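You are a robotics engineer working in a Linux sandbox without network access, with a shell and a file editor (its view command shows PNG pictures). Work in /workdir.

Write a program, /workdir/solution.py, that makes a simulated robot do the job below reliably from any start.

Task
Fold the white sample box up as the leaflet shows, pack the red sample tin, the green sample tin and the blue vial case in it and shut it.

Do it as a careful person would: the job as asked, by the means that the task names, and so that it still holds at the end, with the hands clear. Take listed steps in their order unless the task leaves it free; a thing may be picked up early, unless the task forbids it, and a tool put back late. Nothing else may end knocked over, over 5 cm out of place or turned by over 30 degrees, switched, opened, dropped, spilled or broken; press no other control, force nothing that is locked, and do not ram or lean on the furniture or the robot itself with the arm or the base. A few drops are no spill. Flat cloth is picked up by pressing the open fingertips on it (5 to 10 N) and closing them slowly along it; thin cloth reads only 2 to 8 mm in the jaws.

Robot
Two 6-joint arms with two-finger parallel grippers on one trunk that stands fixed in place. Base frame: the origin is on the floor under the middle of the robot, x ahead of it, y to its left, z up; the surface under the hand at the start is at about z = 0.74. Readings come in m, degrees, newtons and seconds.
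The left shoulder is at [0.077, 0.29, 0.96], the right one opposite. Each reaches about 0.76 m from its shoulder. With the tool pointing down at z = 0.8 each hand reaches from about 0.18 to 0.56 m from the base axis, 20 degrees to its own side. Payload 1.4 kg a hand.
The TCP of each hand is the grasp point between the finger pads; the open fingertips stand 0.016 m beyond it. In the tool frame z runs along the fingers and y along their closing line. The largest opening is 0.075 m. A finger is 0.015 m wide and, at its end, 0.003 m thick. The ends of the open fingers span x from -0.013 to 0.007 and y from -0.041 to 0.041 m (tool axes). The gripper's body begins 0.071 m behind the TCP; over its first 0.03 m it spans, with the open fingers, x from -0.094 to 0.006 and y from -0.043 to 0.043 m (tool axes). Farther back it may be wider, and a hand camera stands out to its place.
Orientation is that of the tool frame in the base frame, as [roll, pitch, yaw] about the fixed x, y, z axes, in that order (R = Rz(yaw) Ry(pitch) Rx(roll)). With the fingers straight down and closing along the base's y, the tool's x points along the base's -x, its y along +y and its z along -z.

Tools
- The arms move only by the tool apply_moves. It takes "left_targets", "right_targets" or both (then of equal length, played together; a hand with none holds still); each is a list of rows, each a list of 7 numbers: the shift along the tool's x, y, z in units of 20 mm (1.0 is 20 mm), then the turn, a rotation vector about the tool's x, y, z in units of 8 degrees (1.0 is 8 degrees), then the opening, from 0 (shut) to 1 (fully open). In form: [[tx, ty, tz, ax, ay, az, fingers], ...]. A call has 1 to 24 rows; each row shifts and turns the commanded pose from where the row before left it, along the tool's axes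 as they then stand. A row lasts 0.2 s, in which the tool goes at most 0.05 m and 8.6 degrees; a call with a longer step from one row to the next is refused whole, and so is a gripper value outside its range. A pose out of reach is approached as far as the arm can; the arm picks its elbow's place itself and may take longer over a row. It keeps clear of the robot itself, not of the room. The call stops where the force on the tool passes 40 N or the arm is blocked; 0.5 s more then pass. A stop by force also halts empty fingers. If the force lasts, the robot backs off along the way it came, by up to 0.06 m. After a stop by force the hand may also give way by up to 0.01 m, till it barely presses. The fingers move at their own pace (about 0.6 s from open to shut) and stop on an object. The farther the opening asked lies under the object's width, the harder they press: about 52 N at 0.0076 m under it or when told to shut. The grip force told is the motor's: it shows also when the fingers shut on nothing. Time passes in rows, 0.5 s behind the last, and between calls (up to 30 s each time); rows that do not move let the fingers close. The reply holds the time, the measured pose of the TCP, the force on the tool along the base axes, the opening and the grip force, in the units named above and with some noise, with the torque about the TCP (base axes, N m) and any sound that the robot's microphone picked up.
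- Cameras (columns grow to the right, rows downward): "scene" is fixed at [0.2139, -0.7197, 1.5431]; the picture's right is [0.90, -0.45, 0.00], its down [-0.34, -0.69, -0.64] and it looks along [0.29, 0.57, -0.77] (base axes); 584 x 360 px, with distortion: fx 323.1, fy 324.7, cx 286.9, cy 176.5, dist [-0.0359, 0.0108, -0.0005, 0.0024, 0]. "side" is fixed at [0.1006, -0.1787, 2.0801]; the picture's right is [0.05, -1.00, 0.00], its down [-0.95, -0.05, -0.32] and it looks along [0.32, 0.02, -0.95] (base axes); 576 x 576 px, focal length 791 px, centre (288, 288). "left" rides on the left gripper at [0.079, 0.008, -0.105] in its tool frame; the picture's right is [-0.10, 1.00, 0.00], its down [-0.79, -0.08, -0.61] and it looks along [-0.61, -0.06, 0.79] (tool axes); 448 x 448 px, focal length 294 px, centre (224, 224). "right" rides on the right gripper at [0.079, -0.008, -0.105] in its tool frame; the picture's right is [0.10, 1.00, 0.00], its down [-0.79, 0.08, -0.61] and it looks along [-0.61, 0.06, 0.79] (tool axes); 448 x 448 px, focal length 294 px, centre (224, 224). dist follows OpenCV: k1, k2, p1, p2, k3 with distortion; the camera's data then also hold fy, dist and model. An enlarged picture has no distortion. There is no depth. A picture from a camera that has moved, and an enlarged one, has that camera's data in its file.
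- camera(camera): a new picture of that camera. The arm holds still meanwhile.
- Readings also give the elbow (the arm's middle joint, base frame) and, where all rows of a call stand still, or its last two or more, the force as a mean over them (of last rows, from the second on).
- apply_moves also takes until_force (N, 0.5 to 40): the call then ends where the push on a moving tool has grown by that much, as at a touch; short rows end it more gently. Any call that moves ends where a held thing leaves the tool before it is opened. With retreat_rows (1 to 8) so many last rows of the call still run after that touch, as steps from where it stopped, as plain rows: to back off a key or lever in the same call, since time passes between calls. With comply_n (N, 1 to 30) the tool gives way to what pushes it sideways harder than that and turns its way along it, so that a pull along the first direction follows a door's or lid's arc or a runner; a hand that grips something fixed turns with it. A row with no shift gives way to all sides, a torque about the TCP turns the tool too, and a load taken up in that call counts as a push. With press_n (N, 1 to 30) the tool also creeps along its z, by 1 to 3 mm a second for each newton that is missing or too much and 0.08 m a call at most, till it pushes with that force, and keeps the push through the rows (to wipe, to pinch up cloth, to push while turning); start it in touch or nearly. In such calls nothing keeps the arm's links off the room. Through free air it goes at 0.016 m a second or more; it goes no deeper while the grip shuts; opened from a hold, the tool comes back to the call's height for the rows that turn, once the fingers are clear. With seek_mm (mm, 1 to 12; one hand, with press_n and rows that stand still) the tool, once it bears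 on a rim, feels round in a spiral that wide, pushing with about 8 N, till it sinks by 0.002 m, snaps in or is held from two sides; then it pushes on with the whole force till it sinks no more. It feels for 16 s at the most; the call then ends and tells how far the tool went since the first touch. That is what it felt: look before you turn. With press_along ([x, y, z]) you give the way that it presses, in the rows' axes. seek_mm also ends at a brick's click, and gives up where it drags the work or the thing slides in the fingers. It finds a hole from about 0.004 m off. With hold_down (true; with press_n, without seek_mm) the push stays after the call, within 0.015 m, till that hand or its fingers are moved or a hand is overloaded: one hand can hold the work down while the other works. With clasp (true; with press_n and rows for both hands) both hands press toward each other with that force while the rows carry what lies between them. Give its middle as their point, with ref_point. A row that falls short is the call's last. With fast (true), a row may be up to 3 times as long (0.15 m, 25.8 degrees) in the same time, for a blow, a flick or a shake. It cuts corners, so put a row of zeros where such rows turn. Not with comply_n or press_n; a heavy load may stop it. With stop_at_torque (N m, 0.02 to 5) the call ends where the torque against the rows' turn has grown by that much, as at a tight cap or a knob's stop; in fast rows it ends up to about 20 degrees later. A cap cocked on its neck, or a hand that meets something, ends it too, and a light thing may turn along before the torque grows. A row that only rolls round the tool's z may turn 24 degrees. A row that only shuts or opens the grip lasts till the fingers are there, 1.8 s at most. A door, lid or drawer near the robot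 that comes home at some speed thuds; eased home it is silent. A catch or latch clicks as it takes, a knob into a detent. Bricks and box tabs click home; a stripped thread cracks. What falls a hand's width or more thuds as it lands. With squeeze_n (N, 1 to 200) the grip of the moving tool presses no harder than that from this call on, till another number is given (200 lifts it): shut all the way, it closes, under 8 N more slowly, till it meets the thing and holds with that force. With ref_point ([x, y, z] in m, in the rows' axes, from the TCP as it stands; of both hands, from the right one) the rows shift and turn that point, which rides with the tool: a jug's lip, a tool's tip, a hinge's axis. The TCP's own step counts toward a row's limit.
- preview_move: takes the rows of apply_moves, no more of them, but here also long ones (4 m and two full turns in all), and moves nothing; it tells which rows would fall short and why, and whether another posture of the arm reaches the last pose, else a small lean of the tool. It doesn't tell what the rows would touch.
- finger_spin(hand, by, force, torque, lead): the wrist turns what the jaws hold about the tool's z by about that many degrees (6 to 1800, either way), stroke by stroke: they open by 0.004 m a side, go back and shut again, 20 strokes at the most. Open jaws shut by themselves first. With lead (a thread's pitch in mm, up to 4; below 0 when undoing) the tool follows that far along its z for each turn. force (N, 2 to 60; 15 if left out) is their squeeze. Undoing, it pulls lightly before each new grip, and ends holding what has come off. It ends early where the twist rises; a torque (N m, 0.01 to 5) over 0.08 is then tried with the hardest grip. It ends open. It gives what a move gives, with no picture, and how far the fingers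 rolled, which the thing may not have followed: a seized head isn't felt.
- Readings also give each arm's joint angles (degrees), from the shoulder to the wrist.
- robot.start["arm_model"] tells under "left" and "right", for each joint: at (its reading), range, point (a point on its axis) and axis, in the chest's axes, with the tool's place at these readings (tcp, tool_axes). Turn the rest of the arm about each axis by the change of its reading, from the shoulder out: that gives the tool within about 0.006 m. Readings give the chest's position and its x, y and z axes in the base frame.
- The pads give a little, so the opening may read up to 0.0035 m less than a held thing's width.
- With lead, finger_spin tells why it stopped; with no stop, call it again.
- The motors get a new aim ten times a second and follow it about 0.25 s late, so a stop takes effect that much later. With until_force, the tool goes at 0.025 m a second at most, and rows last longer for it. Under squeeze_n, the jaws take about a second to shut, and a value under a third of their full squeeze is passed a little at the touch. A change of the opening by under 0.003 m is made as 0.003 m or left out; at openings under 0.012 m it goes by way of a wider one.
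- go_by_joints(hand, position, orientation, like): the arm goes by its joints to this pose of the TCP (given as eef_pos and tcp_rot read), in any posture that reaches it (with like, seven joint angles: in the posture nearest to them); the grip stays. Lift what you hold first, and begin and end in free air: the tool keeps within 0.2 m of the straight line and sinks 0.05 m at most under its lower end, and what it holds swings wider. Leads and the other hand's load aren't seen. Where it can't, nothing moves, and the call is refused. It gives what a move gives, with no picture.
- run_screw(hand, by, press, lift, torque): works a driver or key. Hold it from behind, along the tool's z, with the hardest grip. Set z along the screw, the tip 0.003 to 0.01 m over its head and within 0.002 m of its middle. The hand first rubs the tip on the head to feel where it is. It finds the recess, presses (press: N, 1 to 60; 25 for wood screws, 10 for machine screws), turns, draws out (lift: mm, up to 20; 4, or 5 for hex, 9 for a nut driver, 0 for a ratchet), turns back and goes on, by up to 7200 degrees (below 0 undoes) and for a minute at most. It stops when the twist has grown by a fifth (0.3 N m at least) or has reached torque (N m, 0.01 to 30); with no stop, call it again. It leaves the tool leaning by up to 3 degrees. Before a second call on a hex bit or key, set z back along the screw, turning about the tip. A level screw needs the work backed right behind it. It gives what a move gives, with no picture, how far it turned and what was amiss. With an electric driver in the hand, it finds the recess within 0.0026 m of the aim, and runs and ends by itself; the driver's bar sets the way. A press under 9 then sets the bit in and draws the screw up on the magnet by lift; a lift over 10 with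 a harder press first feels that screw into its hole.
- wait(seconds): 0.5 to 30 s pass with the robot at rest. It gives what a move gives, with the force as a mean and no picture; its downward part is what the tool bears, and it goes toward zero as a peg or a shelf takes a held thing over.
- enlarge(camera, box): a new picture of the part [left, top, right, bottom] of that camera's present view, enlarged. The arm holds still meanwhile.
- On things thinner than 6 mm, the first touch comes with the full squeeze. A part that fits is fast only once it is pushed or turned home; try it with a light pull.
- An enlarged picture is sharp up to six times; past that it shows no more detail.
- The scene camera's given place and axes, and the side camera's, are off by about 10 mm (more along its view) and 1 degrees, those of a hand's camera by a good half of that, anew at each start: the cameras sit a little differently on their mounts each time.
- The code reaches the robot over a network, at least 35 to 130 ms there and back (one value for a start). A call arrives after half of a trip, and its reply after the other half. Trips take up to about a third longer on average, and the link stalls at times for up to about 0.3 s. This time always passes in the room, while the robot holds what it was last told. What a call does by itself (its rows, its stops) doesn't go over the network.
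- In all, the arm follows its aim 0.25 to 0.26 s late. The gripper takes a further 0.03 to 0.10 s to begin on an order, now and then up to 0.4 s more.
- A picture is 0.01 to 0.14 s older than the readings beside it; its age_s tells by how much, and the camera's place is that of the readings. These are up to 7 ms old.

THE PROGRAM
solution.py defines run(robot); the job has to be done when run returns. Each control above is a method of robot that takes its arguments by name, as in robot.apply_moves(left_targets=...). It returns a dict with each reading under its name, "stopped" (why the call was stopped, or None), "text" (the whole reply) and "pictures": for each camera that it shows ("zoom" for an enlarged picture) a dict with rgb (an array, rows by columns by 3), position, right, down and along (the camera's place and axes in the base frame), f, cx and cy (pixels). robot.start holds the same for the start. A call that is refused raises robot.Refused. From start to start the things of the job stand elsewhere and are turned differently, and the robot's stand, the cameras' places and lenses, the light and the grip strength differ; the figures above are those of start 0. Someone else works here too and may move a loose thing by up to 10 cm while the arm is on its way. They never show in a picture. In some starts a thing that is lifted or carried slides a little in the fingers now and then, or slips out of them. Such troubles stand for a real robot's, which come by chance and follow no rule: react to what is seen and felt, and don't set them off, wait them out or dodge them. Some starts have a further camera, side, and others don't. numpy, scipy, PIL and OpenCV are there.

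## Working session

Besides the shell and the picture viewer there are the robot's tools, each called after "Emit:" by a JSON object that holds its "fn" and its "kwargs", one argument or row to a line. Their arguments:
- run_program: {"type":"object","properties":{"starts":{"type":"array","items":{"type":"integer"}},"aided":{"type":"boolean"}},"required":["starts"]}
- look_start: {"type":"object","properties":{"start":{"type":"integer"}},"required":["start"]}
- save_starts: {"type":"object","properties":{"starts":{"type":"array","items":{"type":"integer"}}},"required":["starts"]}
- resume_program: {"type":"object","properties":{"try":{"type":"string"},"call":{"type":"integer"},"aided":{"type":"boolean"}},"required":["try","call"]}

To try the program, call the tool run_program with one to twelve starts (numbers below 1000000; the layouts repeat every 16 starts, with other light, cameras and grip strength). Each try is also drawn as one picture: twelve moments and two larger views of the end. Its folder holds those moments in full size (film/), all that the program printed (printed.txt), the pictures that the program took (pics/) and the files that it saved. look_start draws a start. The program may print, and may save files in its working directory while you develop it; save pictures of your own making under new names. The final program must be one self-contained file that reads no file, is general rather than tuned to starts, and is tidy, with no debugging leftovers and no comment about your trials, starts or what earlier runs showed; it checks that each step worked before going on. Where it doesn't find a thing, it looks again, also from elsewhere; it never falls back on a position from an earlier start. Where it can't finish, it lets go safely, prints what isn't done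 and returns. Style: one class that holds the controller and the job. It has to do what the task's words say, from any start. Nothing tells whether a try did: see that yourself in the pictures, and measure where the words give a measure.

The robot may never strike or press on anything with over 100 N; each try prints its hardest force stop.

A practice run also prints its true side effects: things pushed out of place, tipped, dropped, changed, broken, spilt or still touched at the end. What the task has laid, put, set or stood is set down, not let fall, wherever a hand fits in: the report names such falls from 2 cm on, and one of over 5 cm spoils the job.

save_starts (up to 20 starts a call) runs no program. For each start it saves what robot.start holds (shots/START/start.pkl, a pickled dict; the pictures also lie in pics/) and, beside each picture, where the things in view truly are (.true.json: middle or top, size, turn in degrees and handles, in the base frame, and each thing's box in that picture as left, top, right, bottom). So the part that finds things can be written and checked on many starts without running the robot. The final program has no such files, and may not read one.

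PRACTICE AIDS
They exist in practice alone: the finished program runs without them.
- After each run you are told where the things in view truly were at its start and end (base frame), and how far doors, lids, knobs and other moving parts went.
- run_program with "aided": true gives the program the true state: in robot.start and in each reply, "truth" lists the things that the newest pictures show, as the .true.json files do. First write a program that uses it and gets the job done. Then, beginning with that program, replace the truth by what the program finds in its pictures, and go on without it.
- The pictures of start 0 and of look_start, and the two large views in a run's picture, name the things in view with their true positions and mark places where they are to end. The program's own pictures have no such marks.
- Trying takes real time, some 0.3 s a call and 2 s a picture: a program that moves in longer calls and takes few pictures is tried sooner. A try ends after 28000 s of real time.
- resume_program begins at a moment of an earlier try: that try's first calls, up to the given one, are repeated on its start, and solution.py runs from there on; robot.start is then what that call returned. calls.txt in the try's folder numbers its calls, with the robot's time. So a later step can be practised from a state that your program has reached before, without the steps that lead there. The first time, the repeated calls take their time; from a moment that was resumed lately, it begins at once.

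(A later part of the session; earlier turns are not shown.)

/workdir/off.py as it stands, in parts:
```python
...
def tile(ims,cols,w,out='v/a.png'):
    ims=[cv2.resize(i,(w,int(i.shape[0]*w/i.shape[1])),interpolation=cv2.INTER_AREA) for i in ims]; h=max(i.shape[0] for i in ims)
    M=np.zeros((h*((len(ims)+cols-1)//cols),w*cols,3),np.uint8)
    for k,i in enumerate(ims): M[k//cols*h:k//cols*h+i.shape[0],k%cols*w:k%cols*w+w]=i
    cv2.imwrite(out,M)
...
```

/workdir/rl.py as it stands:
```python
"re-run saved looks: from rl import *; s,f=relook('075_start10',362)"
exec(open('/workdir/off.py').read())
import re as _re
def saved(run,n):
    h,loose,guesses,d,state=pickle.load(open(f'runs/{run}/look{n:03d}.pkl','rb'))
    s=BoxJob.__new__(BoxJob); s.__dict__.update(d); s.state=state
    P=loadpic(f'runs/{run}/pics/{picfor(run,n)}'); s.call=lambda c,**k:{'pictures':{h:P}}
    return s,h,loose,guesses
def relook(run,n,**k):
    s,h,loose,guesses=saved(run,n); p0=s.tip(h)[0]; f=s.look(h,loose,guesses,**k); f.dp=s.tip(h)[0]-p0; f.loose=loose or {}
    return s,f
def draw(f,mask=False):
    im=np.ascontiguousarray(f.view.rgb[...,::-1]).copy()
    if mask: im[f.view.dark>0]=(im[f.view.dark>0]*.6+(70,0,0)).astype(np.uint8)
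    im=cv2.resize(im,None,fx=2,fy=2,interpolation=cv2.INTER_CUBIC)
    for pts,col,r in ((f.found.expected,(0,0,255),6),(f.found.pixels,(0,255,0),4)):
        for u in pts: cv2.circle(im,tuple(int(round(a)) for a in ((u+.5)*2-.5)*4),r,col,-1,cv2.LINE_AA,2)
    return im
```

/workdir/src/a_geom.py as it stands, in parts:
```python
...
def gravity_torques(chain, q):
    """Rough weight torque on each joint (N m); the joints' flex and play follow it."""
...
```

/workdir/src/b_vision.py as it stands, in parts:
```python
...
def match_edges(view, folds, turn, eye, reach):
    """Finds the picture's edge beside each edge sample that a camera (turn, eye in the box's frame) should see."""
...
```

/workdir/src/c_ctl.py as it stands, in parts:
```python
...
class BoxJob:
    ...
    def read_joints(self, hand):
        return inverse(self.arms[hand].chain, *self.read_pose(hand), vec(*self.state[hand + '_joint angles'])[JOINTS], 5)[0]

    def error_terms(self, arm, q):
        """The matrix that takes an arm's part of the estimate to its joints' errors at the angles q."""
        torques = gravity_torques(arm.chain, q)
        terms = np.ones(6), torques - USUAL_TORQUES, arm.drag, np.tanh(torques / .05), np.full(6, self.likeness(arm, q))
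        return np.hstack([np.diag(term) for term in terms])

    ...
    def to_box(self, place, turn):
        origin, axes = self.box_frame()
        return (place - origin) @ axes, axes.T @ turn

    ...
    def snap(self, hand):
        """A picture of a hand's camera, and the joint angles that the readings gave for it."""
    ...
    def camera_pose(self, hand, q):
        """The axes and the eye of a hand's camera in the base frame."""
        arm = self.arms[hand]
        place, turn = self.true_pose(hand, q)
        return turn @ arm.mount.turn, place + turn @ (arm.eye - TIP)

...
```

```bash
cd /workdir && cat > /tmp/t.py <<'E'
exec(open('/workdir/rl.py').read())
ims=[]
for r,n in (('075_start1',145),('075_start1',154),('075_start1',162),('075_start1',166),('075_start10',42),('075_start10',51)):
    s,h,loose,g=saved(r,n); a=s.arms[h]; v,q=s.snap(h); T,e=s.camera_pose(h,q); e,T=s.to_box(e,T)
    f=match_edges(v,s.folds,T,e,3); F=Record(view=v,found=f); ims.append(draw(F))
    print(r,n,'q',q,'read',s.read_joints(h),'aim',a.q,'drag',a.drag,'\n   tq',gravity_torques(a.chain,q).round(2).tolist(),'err',s.error_terms(a,q)@s.mean[a.terms])
tile(ims,3,500)
E
python3 /tmp/t.py
```

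```text
075_start1 145 q [ 28.   66.4  37.2  73.7  89.1 -65.4] read [ 27.9  66.2  38.   73.6  89.1 -65.4] aim [ 28.   68.1  36.6  73.4  89.3 -65.3] drag [ 1. -1.  1. -1. -1.  1.] 
   tq [0.0, 12.33, 4.97, 0.15, -0.01, 0.0] err [-0.7 -0.1  0.2  3.7 -0.3  2.3]
075_start1 154 q [ 27.3  69.9  31.   75.7  89.4 -65.6] read [ 27.3  69.4  32.4  74.4  89.4 -65.6] aim [ 27.6  69.6  32.1  75.8  89.4 -65.6] drag [-1.  1. -1.  1. -1. -1.] 
   tq [0.0, 12.52, 4.98, 0.16, -0.02, 0.0] err [-0.2  0.2 -0.2  4.3 -0.4  2.7]
075_start1 162 q [  7.5  49.6  72.9  56.1  90.5 -85. ] read [  7.4  49.5  73.1  55.9  90.4 -85.1] aim [  7.9  48.5  73.5  55.8  90.2 -85.2] drag [-1.  1.  1. -1.  1. -1.] 
   tq [0.0, 10.81, 4.69, 0.12, -0.03, 0.0] err [-0.2  0.3 -0.4  4.3 -0.5  2.7]
075_start1 166 q [  8.1  48.8  73.2  56.1  90.5 -85.9] read [  8.   48.7  73.6  55.9  90.5 -86. ] aim [  7.8  48.8  73.   56.2  90.3 -86.1] drag [ 1.  1.  1. -1.  1.  1.] 
   tq [0.0, 10.75, 4.71, 0.13, -0.03, 0.0] err [-0.5  0.3 -0.5  4.2 -0.5  2.6]
075_start10 42 q [ 20.7  65.2  44.1  78.9  88.8 -65.6] read [ 20.8  64.9  44.7  78.5  88.8 -65.6] aim [ 20.8  64.3  45.4  78.1  88.8 -65.5] drag [-1.  1.  1. -1.  1. -1.] 
   tq [0.0, 11.96, 4.67, -0.13, -0.01, -0.0] err [ 1.8 -0.3 -0.6 -5.1  0.4 -2.8]
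075_start10 51 q [ 20.4  66.7  40.6  80.9  88.3 -65.9] read [ 20.4  66.4  41.4  80.1  88.5 -65.9] aim [ 20.5  64.6  43.   80.   88.3 -65.7] drag [-1.  1. -1.  1. -1. -1.] 
   tq [0.0, 12.06, 4.68, -0.13, -0.0, -0.0] err [ 2.2  0.3 -1.  -5.   1.  -2.3]
```

View /workdir/v/a.png

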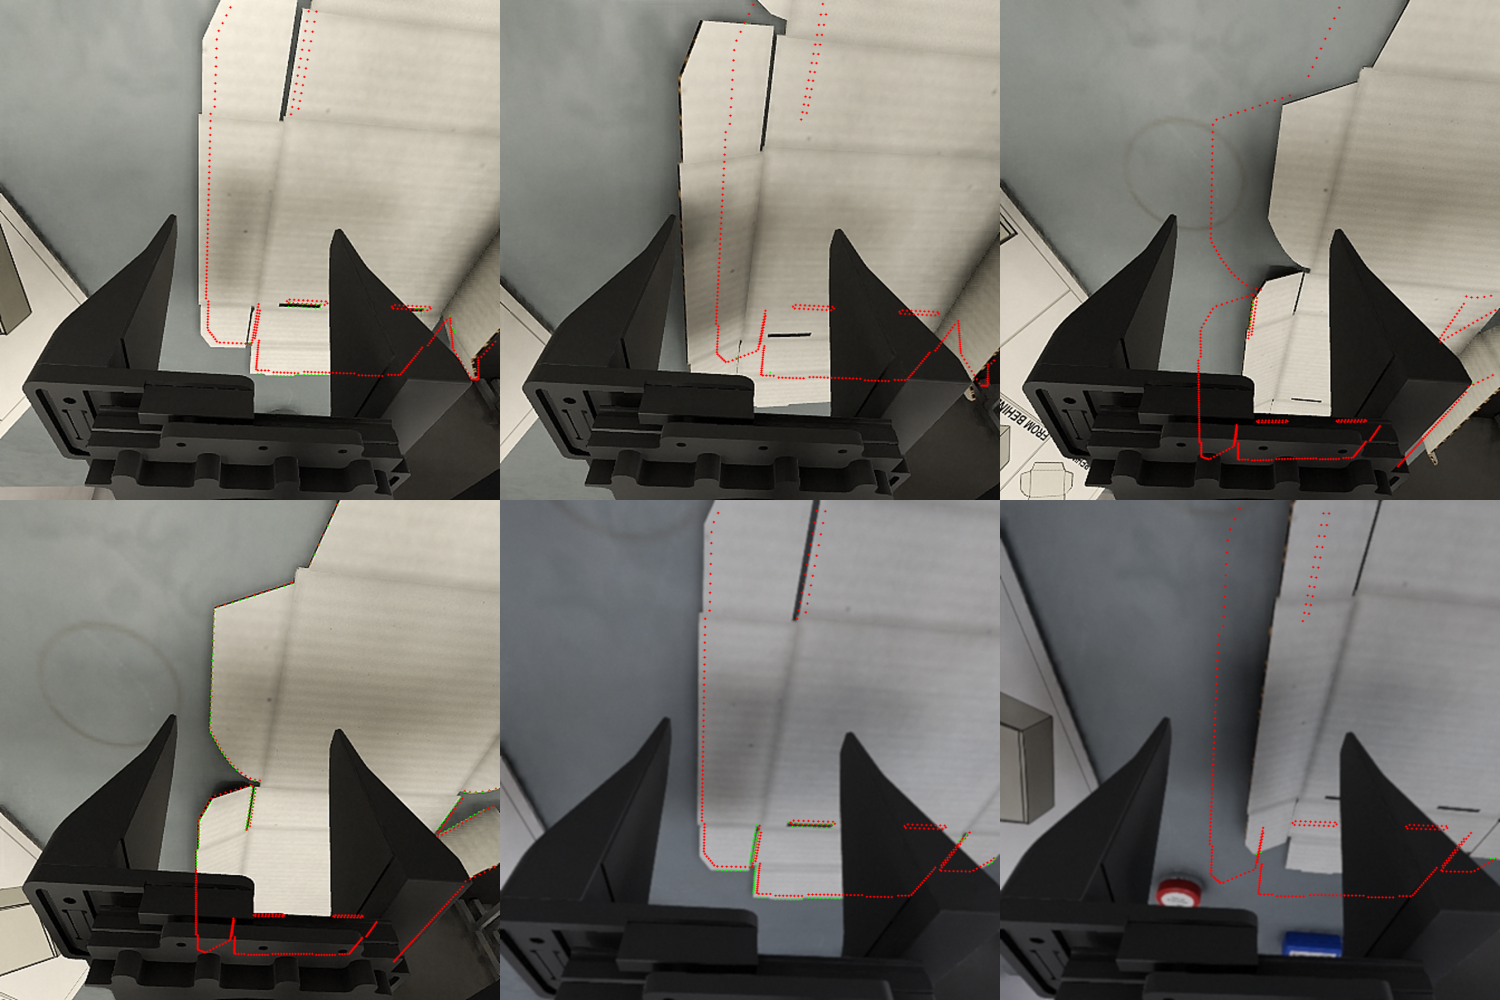

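```bash
cd /workdir; wc -l src/*.py; cat mk.sh; cat exp/all.py
```

```text
   226 src/a_geom.py
   250 src/b_vision.py
   382 src/c_ctl.py
   317 src/d_fold.py
   140 src/e_lid.py
   215 src/f_items.py
   146 src/g_job.py
    99 src/x_dbg.py
  1775 total
#!/bin/bash
# mk.sh exp.py [mark.pkl] : library + debug layer + experiment (+ saved state for resume_program) -> solution.py
cd /workdir; cat src/[a-h]_*.py src/x_dbg.py $1 > solution.py
[ -n "$2" ] && python3 -c "
import base64,zlib,pickle;b=open('$2','rb').read();print('SAVED=%r'%base64.b64encode(zlib.compress(b)));import sys;print('resume at call',pickle.loads(b)['n'],file=sys.stderr)" >> solution.py
python3 -c "import ast;ast.parse(open('/workdir/solution.py').read())"


def run(robot):
    Dbg.make(robot).go()
```

```bash
cd /workdir; ./mk.sh exp/all.py; cat src/a_geom.py src/b_vision.py
```

```text
"""Folds the sample box, packs the two tins and the vial case in it and shuts it.

All work is planned in the box's frame, in millimetres and degrees: X across the box (away from
the robot), Y toward the front wall, Z up from the table. The arms' readings are several degrees
off, so each hand is calibrated on the way by fitting a model of the box to its camera's pictures.
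"""
import re
from contextlib import suppress
from functools import partial
from itertools import product
from types import SimpleNamespace as Record

import cv2
import numpy as np
from scipy.ndimage import map_coordinates
from scipy.optimize import least_squares
from scipy.spatial.transform import Rotation

LEFT, RIGHT = 'left', 'right'
OTHER = {LEFT: RIGHT, RIGHT: LEFT}


def vec(*values):
    return np.array(values, float)


def rot(vector):
    """Matrix of a rotation vector in degrees."""
    return cv2.Rodrigues(np.radians(np.array(vector, float)))[0]


def rotvec(matrix):
    """Rotation vector of a matrix, in degrees."""
    return np.degrees(Rotation.from_matrix(matrix).as_rotvec())


def rx(angle):
    return rot((angle, 0, 0))


def ry(angle):
    return rot((0, angle, 0))


def rz(angle):
    return rot((0, 0, angle))


def sin(angle):
    return np.sin(np.radians(angle))


def cos(angle):
    return np.cos(np.radians(angle))


def norm(vector):
    return float(np.linalg.norm(vector))


# ---------------------------------------------------------------- the arms

JOINTS = [0, 1, 3, 4, 5, 6]                     # the third of the seven readings is no joint
USUAL_TORQUES = vec(0, 10.5, 4.8, .3, 0, 0)     # of the arm's weight, N m
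DEAD_BAND = vec(.33, 1.3, .75, .62, .65, .65)   # lag of each joint by friction, degrees
LOADED_BAND = vec(0, .1, 0, 0, 0, 0)            # and what each further N m adds to it
STIFFNESS = np.radians(vec(80, 80, 80, 10, 10, 10))  # of each joint's servo, N m a degree
TIP = vec(0, 0, 16)                             # the fingers' end, from the TCP
FULL_OPENING = 75.
DOWN = np.diag([-1., 1, -1])
UP = vec(0, 0, 1)


def tool(yaw=0, lean=0, toward=0):
    """Tool turned by yaw about the vertical, its fingers leant to point toward an azimuth."""
    return rz(toward) @ ry(-lean) @ rz(yaw - toward) @ DOWN


def push(x=0, y=0, z=0, at=(0, 0, 0)):
    """The load (N and N m) of a force that the hand exerts at an offset from the fingers' end."""
    return np.r_[x, y, z, np.cross(at, (x, y, z)) / 1000]


def landing(place, load):
    """Stations that bring the fingers down gently on a place and then build up a load."""
    return [*(place + height * UP for height in (14, 10, 7, 5, 3, 1.5, 0)),
            *((None, None, None, load * part) for part in (.04, .08, .13, .2, .35, 1))]


def make_chain(model, chest):
    axes = np.array(model['axis'])[JOINTS]
    return Record(at=np.array(model['at'])[JOINTS], range=np.array(model['range'])[JOINTS].T,
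                  points=(np.array(model['point'])[JOINTS] + chest) * 1000,
                  axes=axes / np.linalg.norm(axes, axis=1)[:, None],
                  tcp=(np.array(model['tcp']) + chest) * 1000,
                  turn=Rotation.from_matrix(np.array(model['tool_axes']).T).as_matrix())


def forward(chain, q):
    """TCP, tool axes, Jacobian (mm and degrees per degree) and the joints' places."""
    turn, shift, points, axes = np.eye(3), np.zeros(3), np.zeros((6, 3)), np.zeros((6, 3))
    for i, angle in enumerate(q - chain.at):
        points[i], axes[i] = turn @ chain.points[i] + shift, turn @ chain.axes[i]
        turn = turn @ rot(chain.axes[i] * angle)
        shift = points[i] - turn @ chain.points[i]
    tcp = turn @ chain.tcp + shift
    return tcp, turn @ chain.turn, np.vstack([np.radians(np.cross(axes, tcp - points)).T, axes.T]), points


def inverse(chain, tcp, turn, q, slack=0):
    """Joint angles near q for a pose, and by how many millimetres they miss it."""
    weight = vec(1, 1, 1, 3, 3, 3)
    for _ in range(40):
        place, axes, jacobian, _ = forward(chain, q)
        error = np.r_[tcp - place, rotvec(turn @ axes.T)] * weight
        if np.abs(error).max() < .01:
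            break
        jacobian = jacobian * weight[:, None]
        step = np.linalg.solve(jacobian.T @ jacobian + .02 * np.eye(6), jacobian.T @ error)
        q = np.clip(q + step * min(1, 10 / np.abs(step).max()), chain.range[0] - slack, chain.range[1] + slack)
    return q, norm(error)


def gravity_torques(chain, q):
    """Rough weight torque on each joint (N m); the joints' flex and play follow it."""
    tcp, turn, jacobian, points = forward(chain, q)
    masses = [(1, 1.3, points[1:3].mean(0)), (2, 1., points[2:4].mean(0)), (3, .45, points[3:5].mean(0)),
              (4, .4, points[5]), (5, .6, tcp + turn @ vec(-40, 0, -90))]
    return np.array([sum(np.cross(place - points[j], vec(0, 0, -.00981 * mass)) @ jacobian[3:, j]
                         for link, mass, place in masses if link >= j) for j in range(6)])


# ---------------------------------------------------------------- the box

CARD = 3.


def set_angle(peak):
    """The angle that a crease keeps after it was held at peak for some seconds."""
    return max(.62 * peak - 6, min(peak, 6))


def mirrored(half):
    return half + [(-x, y) for x, y in half[::-1]]


def make_panels():
    """Each panel of the flat blank: parent, hinge point, hinge axis, outline, the outline's creases."""
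    panels = {
        'base': (None, (0, 0), (1, 0), mirrored([(86.5, -81.6), (86.5, 81.6)]), (0, 1, 2, 3)),
        'front': ('base', (0, 81.6), (1, 0), mirrored([(86.4, 81.6), (87.9, 86.5), (87.9, 130.6)]), (0, 2, 4, 5)),
        'top': ('front', (0, 130.6), (1, 0), mirrored([(83.5, 130.6), (83.5, 137.5)]), (1, 3)),
        'inner': ('top', (0, 137.5), (1, 0), mirrored([(83.5, 137.5), (80.6, 183.9), (65.1, 183.9), (63.1, 186.9),
                                                       (32.2, 186.9), (30, 183.9)]), (2, 4, 6, 8, 11)),
        'back': ('base', (0, -81.6), (-1, 0), mirrored([(86.3, -130.6), (86.3, -81.6)]), (1, 3)),
        'lid': ('back', (0, -130.6), (-1, 0), mirrored([(82.3, -283.2), (82.3, -130.6)]), (0, 1, 2, 3)),
        'flap': ('lid', (0, -283.2), (-1, 0), mirrored([(65, -323.3), (76.9, -283.2)]), (1,))}
    pairs = {
        'side': ('base', (86.5, 0), (0, -1), [(86.5, -78.2), (135.8, -78.2), (135.8, 78.2), (86.5, 78.2)], (0, 2, 3)),
        'front ear': ('side', (0, 78.2), (1, 0),
                      [(90, 78.2), (133.7, 78.2), (133.7, 117.8), (123.5, 137.8), (90, 137.8)], (0,)),
        'back ear': ('side', (0, -78.2), (-1, 0),
                     [(90, -78.2), (90, -134.3), (123.4, -134.3), (133.7, -114.5), (133.7, -78.2)], (4,)),
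        'wing': ('lid', (82.3, 0), (0, -1), [(82.3, -137.4), (82.3, -276.4), (122.9, -260.2), (122.9, -182),
                                             (114.7, -165.4), (106.6, -152.9), (97.3, -143.2), (89.6, -138.4)], (0,))}
    for name, (parent, hinge, axis, outline, creases) in pairs.items():
        for sign, which in ((1, 'far '), (-1, 'near ')):
            panels[which + name] = (which + parent if parent == 'side' else parent, (sign * hinge[0], hinge[1]),
                                    (axis[0], sign * axis[1]), [(sign * x, y) for x, y in outline], creases)
    return panels


PANELS = make_panels()
NAMES = list(PANELS)
SLOTS = [[(s * 29.6, 72.5), (s * 65.8, 72.5), (s * 65.8, 77), (s * 29.6, 77)] for s in (1, -1)]
HULLS = {name: cv2.convexHull(np.array(panel[3], np.float32))[:, 0].astype(float) for name, panel in PANELS.items()}


# The panels that are lifted from the table: where on the crease, which way they lie from it and how far, and the
# slant of the hand that brings one fingertip down to the table while the other stands on the card.
CREASES = {'far side': ((86.5, -45), 0, 49.3, -2), 'near side': ((-86.5, -35), 180, 49.3, -3.5),
           'far wing': ((82.3, -222), 0, 40.6, -1), 'near wing': ((-82.3, -222), 180, 40.6, -3.5),
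           'inner': ((-10, 137.5), 90, 46.4, -2), 'flap': ((0, -283.2), -90, 40.1, -2)}


def panel_frames(folds):
    """For each panel the turn and shift that take its flat coordinates to the box's."""
    frames = {'base': (np.eye(3), np.zeros(3))}
    for name in NAMES[1:]:
        parent, hinge, axis = PANELS[name][:3]
        turn, shift = frames[parent]
        hinge, fold = vec(*hinge, CARD / 2), rot(vec(*axis, 0) * folds.get(name, 0))
        frames[name] = turn @ fold, shift + turn @ (hinge - fold @ hinge)
    return frames


def winding(outline):
    edges = np.roll(outline, -1, 0) - outline
    return edges, np.sign(np.sum(outline[:, 0] * edges[:, 1] - outline[:, 1] * edges[:, 0]))


def make_samples(gap=4.):
    """Points on the edges: panel, x, y, tangent, normal into the card, and the panel whose fold makes it an edge."""
    corners = {('top', 1): 'inner', ('top', 3): 'top', ('lid', 0): 'far wing', ('lid', 2): 'near wing', ('lid', 3): 'flap'}
    samples = []
    for k, name in enumerate(NAMES):
        loops = [(*PANELS[name][3:], 1)] + [(slot, (), -1) for slot in SLOTS if name == 'base']
        for outline, creases, sense in loops:
            outline = np.array(outline, float)
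            edges, sign = winding(outline)
            for i, edge in enumerate(edges):
                count, along, fold = max(1, round(norm(edge) / gap)), edge / norm(edge), corners.get((name, i))
                inward = along[::-1] * (-1, 1) * sign * sense
                first = outline[i] - inward * CARD / 2 * bool(fold)
                samples += [(k, *(first + edge * (j + .5) / count), *along, *inward, NAMES.index(fold or 'base'))
                            for j in range(count) if fold or i not in creases]
    return np.array(samples)


SAMPLES = make_samples()


def inside(hull, points):
    edges, sign = winding(hull)
    offsets = points[:, None] - hull
    return (sign * (edges[:, 0] * offsets[..., 1] - edges[:, 1] * offsets[..., 0]) > 0).all(1)


# ---------------------------------------------------------------- pictures

def make_view(picture):
    rgb = np.asarray(picture['rgb'])
    gray = cv2.GaussianBlur(rgb.astype(np.float32).mean(2), (0, 0), .7)
    white = np.percentile(gray, 96)
    dark = cv2.morphologyEx((gray < .33 * white).astype(np.uint8), cv2.MORPH_OPEN, np.ones((9, 9), np.uint8))
    return Record(rgb=rgb, gray=gray, white=white, dark=cv2.dilate(dark, np.ones((7, 7), np.uint8)),
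                  size=vec(*gray.shape[::-1]), eye=np.array(picture['position']) * 1000,
                  turn=Rotation.from_matrix(np.array([picture[k] for k in ('right', 'down', 'along')]).T).as_matrix(),
                  focal=vec(picture['f'], picture.get('fy', picture['f'])),
                  centre=vec(picture['cx'], picture['cy']) - .5, dist=picture.get('dist'))


def project(view, points):
    """Pixels of points that are given in the camera's frame."""
    flat = points[..., :2] / np.maximum(points[..., 2:], 1)
    if view.dist is not None:
        k1, k2, p1, p2, k3 = view.dist
        x, y = flat[..., 0], flat[..., 1]
        r = np.minimum(x * x + y * y, 2)
        scale = 1 + r * (k1 + r * (k2 + r * k3))
        flat = np.stack([x * scale + 2 * p1 * x * y + p2 * (r + 2 * x * x),
                         y * scale + p1 * (r + 2 * y * y) + 2 * p2 * x * y], -1)
    return flat * view.focal + view.centre


def sample(image, pixels, order=1):
    return map_coordinates(image, [pixels[..., 1], pixels[..., 0]], order=order, mode='nearest')


def find_tip(view, mount, opening, side):
    """An open fingertip and the way in which the hand's camera sees it, in the tool's frame; None unless it stands out."""
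    tip = vec(4.5, side * (opening / 2 + 2), 15)
    pixel, beside = project(view, (vec(tip, tip + (0, 20, 0)) - mount.eye) @ mount.turn)
    across = (beside - pixel) / norm(beside - pixel)
    down, grid = vec(-across[1], across[0]), np.arange(-45, 45, .25)
    patch = sample(view.rgb.astype(np.float32).mean(2), pixel + grid[None, :, None] * across + grid[:, None, None] * down, 3)
    dark, light = np.percentile(patch[-80:], 8), np.median(patch[:200])
    count, labels, stats, _ = cv2.connectedComponentsWithStats((patch < (dark + light) / 2).astype(np.uint8))
    fingers = [i for i in range(1, count) if 0 < stats[i, 1] < len(grid) - 56 and stats[i, 1] + stats[i, 3] == len(grid)]
    if not fingers or light < 1.8 * dark:
        return None
    finger = max(fingers, key=lambda i: stats[i, 4])
    top = stats[finger, 1]
    widths = (labels[[top + 12, top + 32, top + 56]] == finger).sum(1) / 4
    if not ((5.5, 8.5, 12.5) < widths).all() or not (widths < (10.5, 16.5, 24.5)).all():
        return None
    column = np.nonzero(labels[top:top + 4] == finger)[1].mean()
    ray = mount.turn @ np.r_[(pixel + (grid[0] + column / 4) * across + grid[top] * down - view.centre) / view.focal, 1]
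    return tip, ray / norm(ray)


def find_eye(sightings, mount):
    """The hand camera's true place in the tool's frame, where the rays to both fingertips meet."""
    planes = [(tip, np.eye(3) - np.outer(ray, ray)) for tip, ray in sightings]
    eye = np.linalg.solve(sum(plane for _, plane in planes), sum(plane @ tip for tip, plane in planes))
    return eye if norm(planes[0][1] @ (eye - planes[0][0])) < .9 and norm(eye - mount.eye) < 24 else None


def edge_points(frames, eye, index, face=None):
    """Edge samples on the card's face that looks at the eye: points, tangents, inward normals, face, face normals."""
    samples = SAMPLES[index]
    panel = samples[:, 0].astype(int)
    turns, shifts = (np.array([frames[name][i] for name in NAMES])[panel] for i in (0, 1))
    points, tangents, inward = (turns[..., 0] * samples[:, i, None] + turns[..., 1] * samples[:, i + 1, None]
                                for i in (1, 3, 5))
    normals = turns[..., 2]
    points = points + shifts + CARD / 2 * normals
    if face is None:
        face = np.sign(((eye - points) * normals).sum(1))
    return points + CARD / 2 * face[:, None] * normals, tangents, inward, face, normals


def hidden(frames, eye, points, owner):
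    covered = np.zeros(len(points), bool)
    for k, name in enumerate(NAMES):
        turn, shift = frames[name]
        origin, local = (eye - shift) @ turn - (0, 0, CARD / 2), (points - shift) @ turn - (0, 0, CARD / 2)
        behind = np.flatnonzero((local[:, 2] * origin[2] < 0) & (owner != k))
        local = local[behind]
        crossing = local + (origin - local) * (local[:, 2] / (local[:, 2] - origin[2]))[:, None]
        covered[behind[inside(HULLS[name], crossing[:, :2])]] = True
    return covered


def match_edges(view, folds, turn, eye, reach):
    """Finds the picture's edge beside each edge sample that a camera (turn, eye in the box's frame) should see."""
    frames = panel_frames(folds)
    index = np.flatnonzero(np.array([folds.get(name, 90) > 55 for name in NAMES])[SAMPLES[:, 7].astype(int)])
    points, tangents, inward, face, normals = edge_points(frames, eye, index)
    local, rays = (points - eye) @ turn, eye - points
    pixels = project(view, local)
    shown = ((local[:, 2] > 30) & (pixels > 3).all(1) & (pixels < view.size - 4).all(1)
             & (np.abs((rays * normals).sum(1)) > .12 * np.linalg.norm(rays, axis=1)))
    shown &= (SAMPLES[index, 7] == 0) | (face < 0)
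    shown[shown] = ~hidden(frames, eye, points[shown], SAMPLES[index[shown], 0])
    raised = np.abs(normals[shown, 2:]) < .8     # such a panel may be in the shade, and darker than what lies behind it
    least = np.where(raised | (points[shown, 2:] > 40), .28, .45)
    index, tangents, inward, face, pixels, local = (a[shown] for a in (index, tangents, inward, face, pixels, local))
    along = project(view, local + tangents @ turn) - pixels
    along /= np.linalg.norm(along, axis=1)[:, None] + 1e-9
    outward = along[:, ::-1] * (1, -1)
    outward *= -np.sign(((project(view, local + inward @ turn) - pixels) * outward).sum(1))[:, None]
    steps = np.arange(-reach - 3, reach + 3.1)
    line = pixels[:, None] + steps[:, None] * outward[:, None]
    profile = sum(sample(view.gray, line + side * along[:, None]) for side in (-1.5, 0, 1.5)) / 3 / view.white
    fall = profile[:, :-2] - profile[:, 2:]
    fall = np.maximum(fall, -.5 * fall * raised)
    middle, line, steps = fall[:, 2:-2], line[:, 3:-3], steps[3:-3]
    peaks = ((middle >= fall[:, 1:-3]) & (middle > fall[:, 3:-1]) & (middle > .05) & (profile[:, :-6] > least)
             & (sample(view.dark, line, 0) == 0) & (line > 2).all(2) & (line < view.size - 3).all(2))
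    score = np.where(peaks, np.minimum(middle, .15) * np.exp(-.7 * (steps / reach) ** 2), 0)
    rows, best = np.arange(len(index)), score.argmax(1)
    before, peak, after = (fall[rows, best + i] for i in (1, 2, 3))
    offset = steps[best] + np.clip(.5 * (before - after) / np.minimum(before - 2 * peak + after, -1e-6), -.5, .5)
    hit = score[rows, best] > 0
    return Record(index=index[hit], face=face[hit], normal=outward[hit], pixels=(pixels + offset[:, None] * outward)[hit],
                  shown=index[(sample(view.dark, pixels, 0) == 0) & (profile[:, reach] > .33)], expected=pixels)


def fit_edges(view, model, reaches, x):
    """Fits model(x) = (folds, camera turn, eye) to a picture; x has a standard normal prior."""
    size = len(x)
    for reach in reaches:
        folds, turn, eye = model(x)
        found = match_edges(view, folds, turn, eye, reach)

        def misfit(at):
            folds, turn, eye = model(at)
            points = edge_points(panel_frames(folds), eye, found.index, found.face)[0]
            return ((project(view, (points - eye) @ turn) - found.pixels) * found.normal).sum(1)

        error, step = misfit(x), np.zeros(size)
        jacobian = np.array([(misfit(x + nudge * 1e-3) - error) * 1e3 for nudge in np.eye(size)]).T
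        for scale in np.geomspace(reach, max(reach / 5, .7), 6):
            weight = 1 / (1 + ((error + jacobian @ step) / scale) ** 2) ** 2 / max(1.5, reach / 2) ** 2
            information = jacobian.T @ (jacobian * weight[:, None]) + np.eye(size)
            step = -np.linalg.solve(information, jacobian.T @ (weight * error) + x)
        x = x + step
    fitting = found.index[np.abs(error + jacobian @ step) < 1.2]
    missing = np.setdiff1d(found.shown, fitting)
    return Record(x=x, cov=np.linalg.inv(information), fitting=fitting, missing=missing, found=found, folds=model(x)[0],
                  score=len(fitting) - .25 * len(missing) - 1.5 * x @ x)


def support(fit, name):
    """How many of a panel's edge samples a fit found in the picture, and how many it missed."""
    return tuple(int((SAMPLES[index, 0] == NAMES.index(name)).sum()) for index in (fit.fitting, fit.missing))


def own_shape(view, eye, turn, opening):
    """Where a hand's camera (eye and turn in the tool's frame) sees its own fingers and their rail, generously."""
    finger = [(6, -3, 20), (6, 6, 20), (-12, -3, 16), (6, 29, -45), (6, 29, -70), (6, -3, -70), (-70, -3, -62)]
    parts = [[(x, side * (opening / 2 + out), z) for x, out, z in finger] for side in (1, -1)]
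    mask = np.zeros(view.gray.shape, np.uint8)
    for part in (*parts, list(product((6,), (-150, 150), (-56, -115)))):
        cv2.fillConvexPoly(mask, cv2.convexHull(project(view, (np.array(part) - eye) @ turn).astype(np.int32)), 1)
    return mask


# ---------------------------------------------------------------- the bench and the items

TABLE = 740.
CELL = 4.
BENCH_X, BENCH_Y = np.arange(100, 800, CELL), np.arange(-780, 440, CELL)
RIM = np.array([(24.5 * cos(angle), 24.5 * sin(angle)) for angle in range(0, 360, 15)])
CASE = np.array(mirrored([(36, -21), (37.5, -19.5), (37.5, 19.5), (36, 21)]))
# Each item's colour channel, outline, width in the jaws and lowest coloured height; then its spot in the box,
# and the hand's yaw there, which keeps the gripper's body clear of the lid's wings.
ITEMS = {'red sample tin': Record(channel=0, outline=RIM, width=49, foot=12, spot=(-30, 30), yaw=-90),
         'green sample tin': Record(channel=1, outline=RIM, width=49, foot=12, spot=(-29, -29), yaw=-78),
         'blue vial case': Record(channel=2, outline=CASE, width=42, foot=1, spot=(34, 8), yaw=-90)}
ITEM_HEIGHT = 21.


def flat(points, height=0.):
    return np.c_[points, np.full(len(points), height)]


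def plan_view(view):
    """The picture's colours laid out on the table's plane (rows along x, columns along y), and where it shows that."""
    points = np.stack([*np.meshgrid(BENCH_X, BENCH_Y, indexing='ij'), np.full((len(BENCH_X), len(BENCH_Y)), TABLE)], -1)
    local = (points - view.eye) @ view.turn
    pixels = project(view, local)
    shown = (local[..., 2] > 50) & (pixels > 0).all(2) & (pixels < view.size - 1).all(2)
    return cv2.remap(cv2.GaussianBlur(view.rgb.astype(np.float32), (0, 0), .7), pixels.astype(np.float32), None, 1), shown


def find_blank(view):
    """The flat blank's x, y and yaw in the base frame, and how much of its outline shows there."""
    colours, shown = plan_view(view)
    shade = np.log(colours.mean(2) + 8)
    slopes = np.dstack([cv2.Sobel(shade, -1, 0, 1, ksize=5), cv2.Sobel(shade, -1, 1, 0, ksize=5)]) / 48
    slopes *= (cv2.erode(shown.astype(np.uint8), np.ones((7, 7))) / np.hypot(np.linalg.norm(slopes, axis=2), .12))[..., None]
    points = SAMPLES[SAMPLES[:, 7] == 0]
    outer = ~np.any([inside(hull, points[:, 1:3] - 8 * points[:, 5:7]) for hull in HULLS.values()], 0)
    best, half = (0, None), 88
    padded = cv2.copyMakeBorder(slopes.astype(np.float32), half, half, half, half, cv2.BORDER_CONSTANT)
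    for yaw in np.arange(-60, 60.1, 1.5):
        turn, pattern = rz(yaw)[:2, :2], np.zeros((2 * half + 1, 2 * half + 1, 2), np.float32)
        np.add.at(pattern, tuple(np.round(points[outer, 1:3] @ turn.T / CELL + half).astype(int).T), points[outer, 5:7] @ turn.T)
        _, score, _, (column, row) = cv2.minMaxLoc(cv2.matchTemplate(padded, pattern, cv2.TM_CCORR) / outer.sum())
        best = max(best, (score, (BENCH_X[row], BENCH_Y[column], yaw)), key=lambda entry: entry[0])
    return best


def find_table_edge(view, blank):
    """How far the table's near edge lies before the blank's middle: the first long step in colour along y."""
    colours, shown = plan_view(view)
    shade = np.log(colours + 8)
    offsets = np.stack(np.meshgrid(BENCH_X[1:-1] - blank[0], BENCH_Y - blank[1], indexing='ij'), -1)
    across, along = np.moveaxis(offsets @ rz(blank[2])[:2, :2], 2, 0)
    usable = shown[2:] & shown[:-2] & (offsets[..., 0] < -60) & ((np.abs(across) > 150) | (np.abs(along + 70) > 270))
    steps, rows = usable & (np.abs(shade[2:] - shade[:-2]).mean(2) > .12), np.arange(len(usable))[:, None]
    lines = [np.clip(rows + np.round(tilt * offsets[..., 1] / CELL).astype(int), 0, rows[-1]) for tilt in np.linspace(-.04, .04, 9)]
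    shares = np.max([np.take_along_axis(steps, line, 0).sum(1) for line in lines], 0) / np.maximum(usable.sum(1), 150)
    return blank[0] - BENCH_X[np.flatnonzero(shares >= .55 * shares.max())[-1]]


def find_item(view, name, turn, eye):
    """An item's place, yaw and misfit (mm) in a frame whose z = 0 it lies on; turn and eye are the camera's there."""
    item, colours = ITEMS[name], cv2.GaussianBlur(view.rgb.astype(np.float32), (0, 0), .8)
    own = colours[..., item.channel]
    mask = ((own - np.delete(colours, item.channel, 2).max(2)) / (own + 25) > .17).astype(np.uint8)
    corners = np.vstack([flat(item.outline, item.foot), flat(item.outline, ITEM_HEIGHT)])
    ways, best = RIM / 24.5, None

    def outline(x):
        return project(view, (corners @ rz(x[3]).T + x[:3] - eye) @ turn)

    for contour in cv2.findContours(cv2.morphologyEx(mask, cv2.MORPH_OPEN, np.ones((2, 2)), anchor=(0, 0)) & mask,
                                    cv2.RETR_EXTERNAL, cv2.CHAIN_APPROX_NONE)[0]:
        hull = cv2.convexHull(contour)[:, 0].astype(np.float32)
        ray = turn @ np.r_[((hull.min(0) + hull.max(0)) / 2 - view.centre) / view.focal, 1]
        depth = (ITEM_HEIGHT * .75 - eye[2]) / min(ray[2], -1e-3)
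        start, scale = np.r_[(eye + ray * depth)[:2], 0, 0], depth / view.focal[0]
        share = cv2.contourArea(hull) / max(cv2.contourArea(cv2.convexHull(outline(start).astype(np.float32))), 1)
        if not (.3 < share < 2.5 and depth < 1800 and len(contour) > 14):
            continue
        reach = (hull @ ways.T).max(0) + .3
        for yaw in (0,) if item.outline is RIM else (0, 60, 120):
            fit = least_squares(lambda x: np.r_[((outline(x) @ ways.T).max(0) - reach) * scale, x[2] / 2.5, (x[3] - yaw) / 100],
                                start + (0, 0, 0, yaw), max_nfev=25)
            misfit = norm(fit.fun) / np.sqrt(len(ways))
            if best is None or misfit < best.misfit:
                best = Record(place=fit.x[:3] if misfit < 3 else start[:3], yaw=fit.x[3], misfit=misfit)
    return best
```

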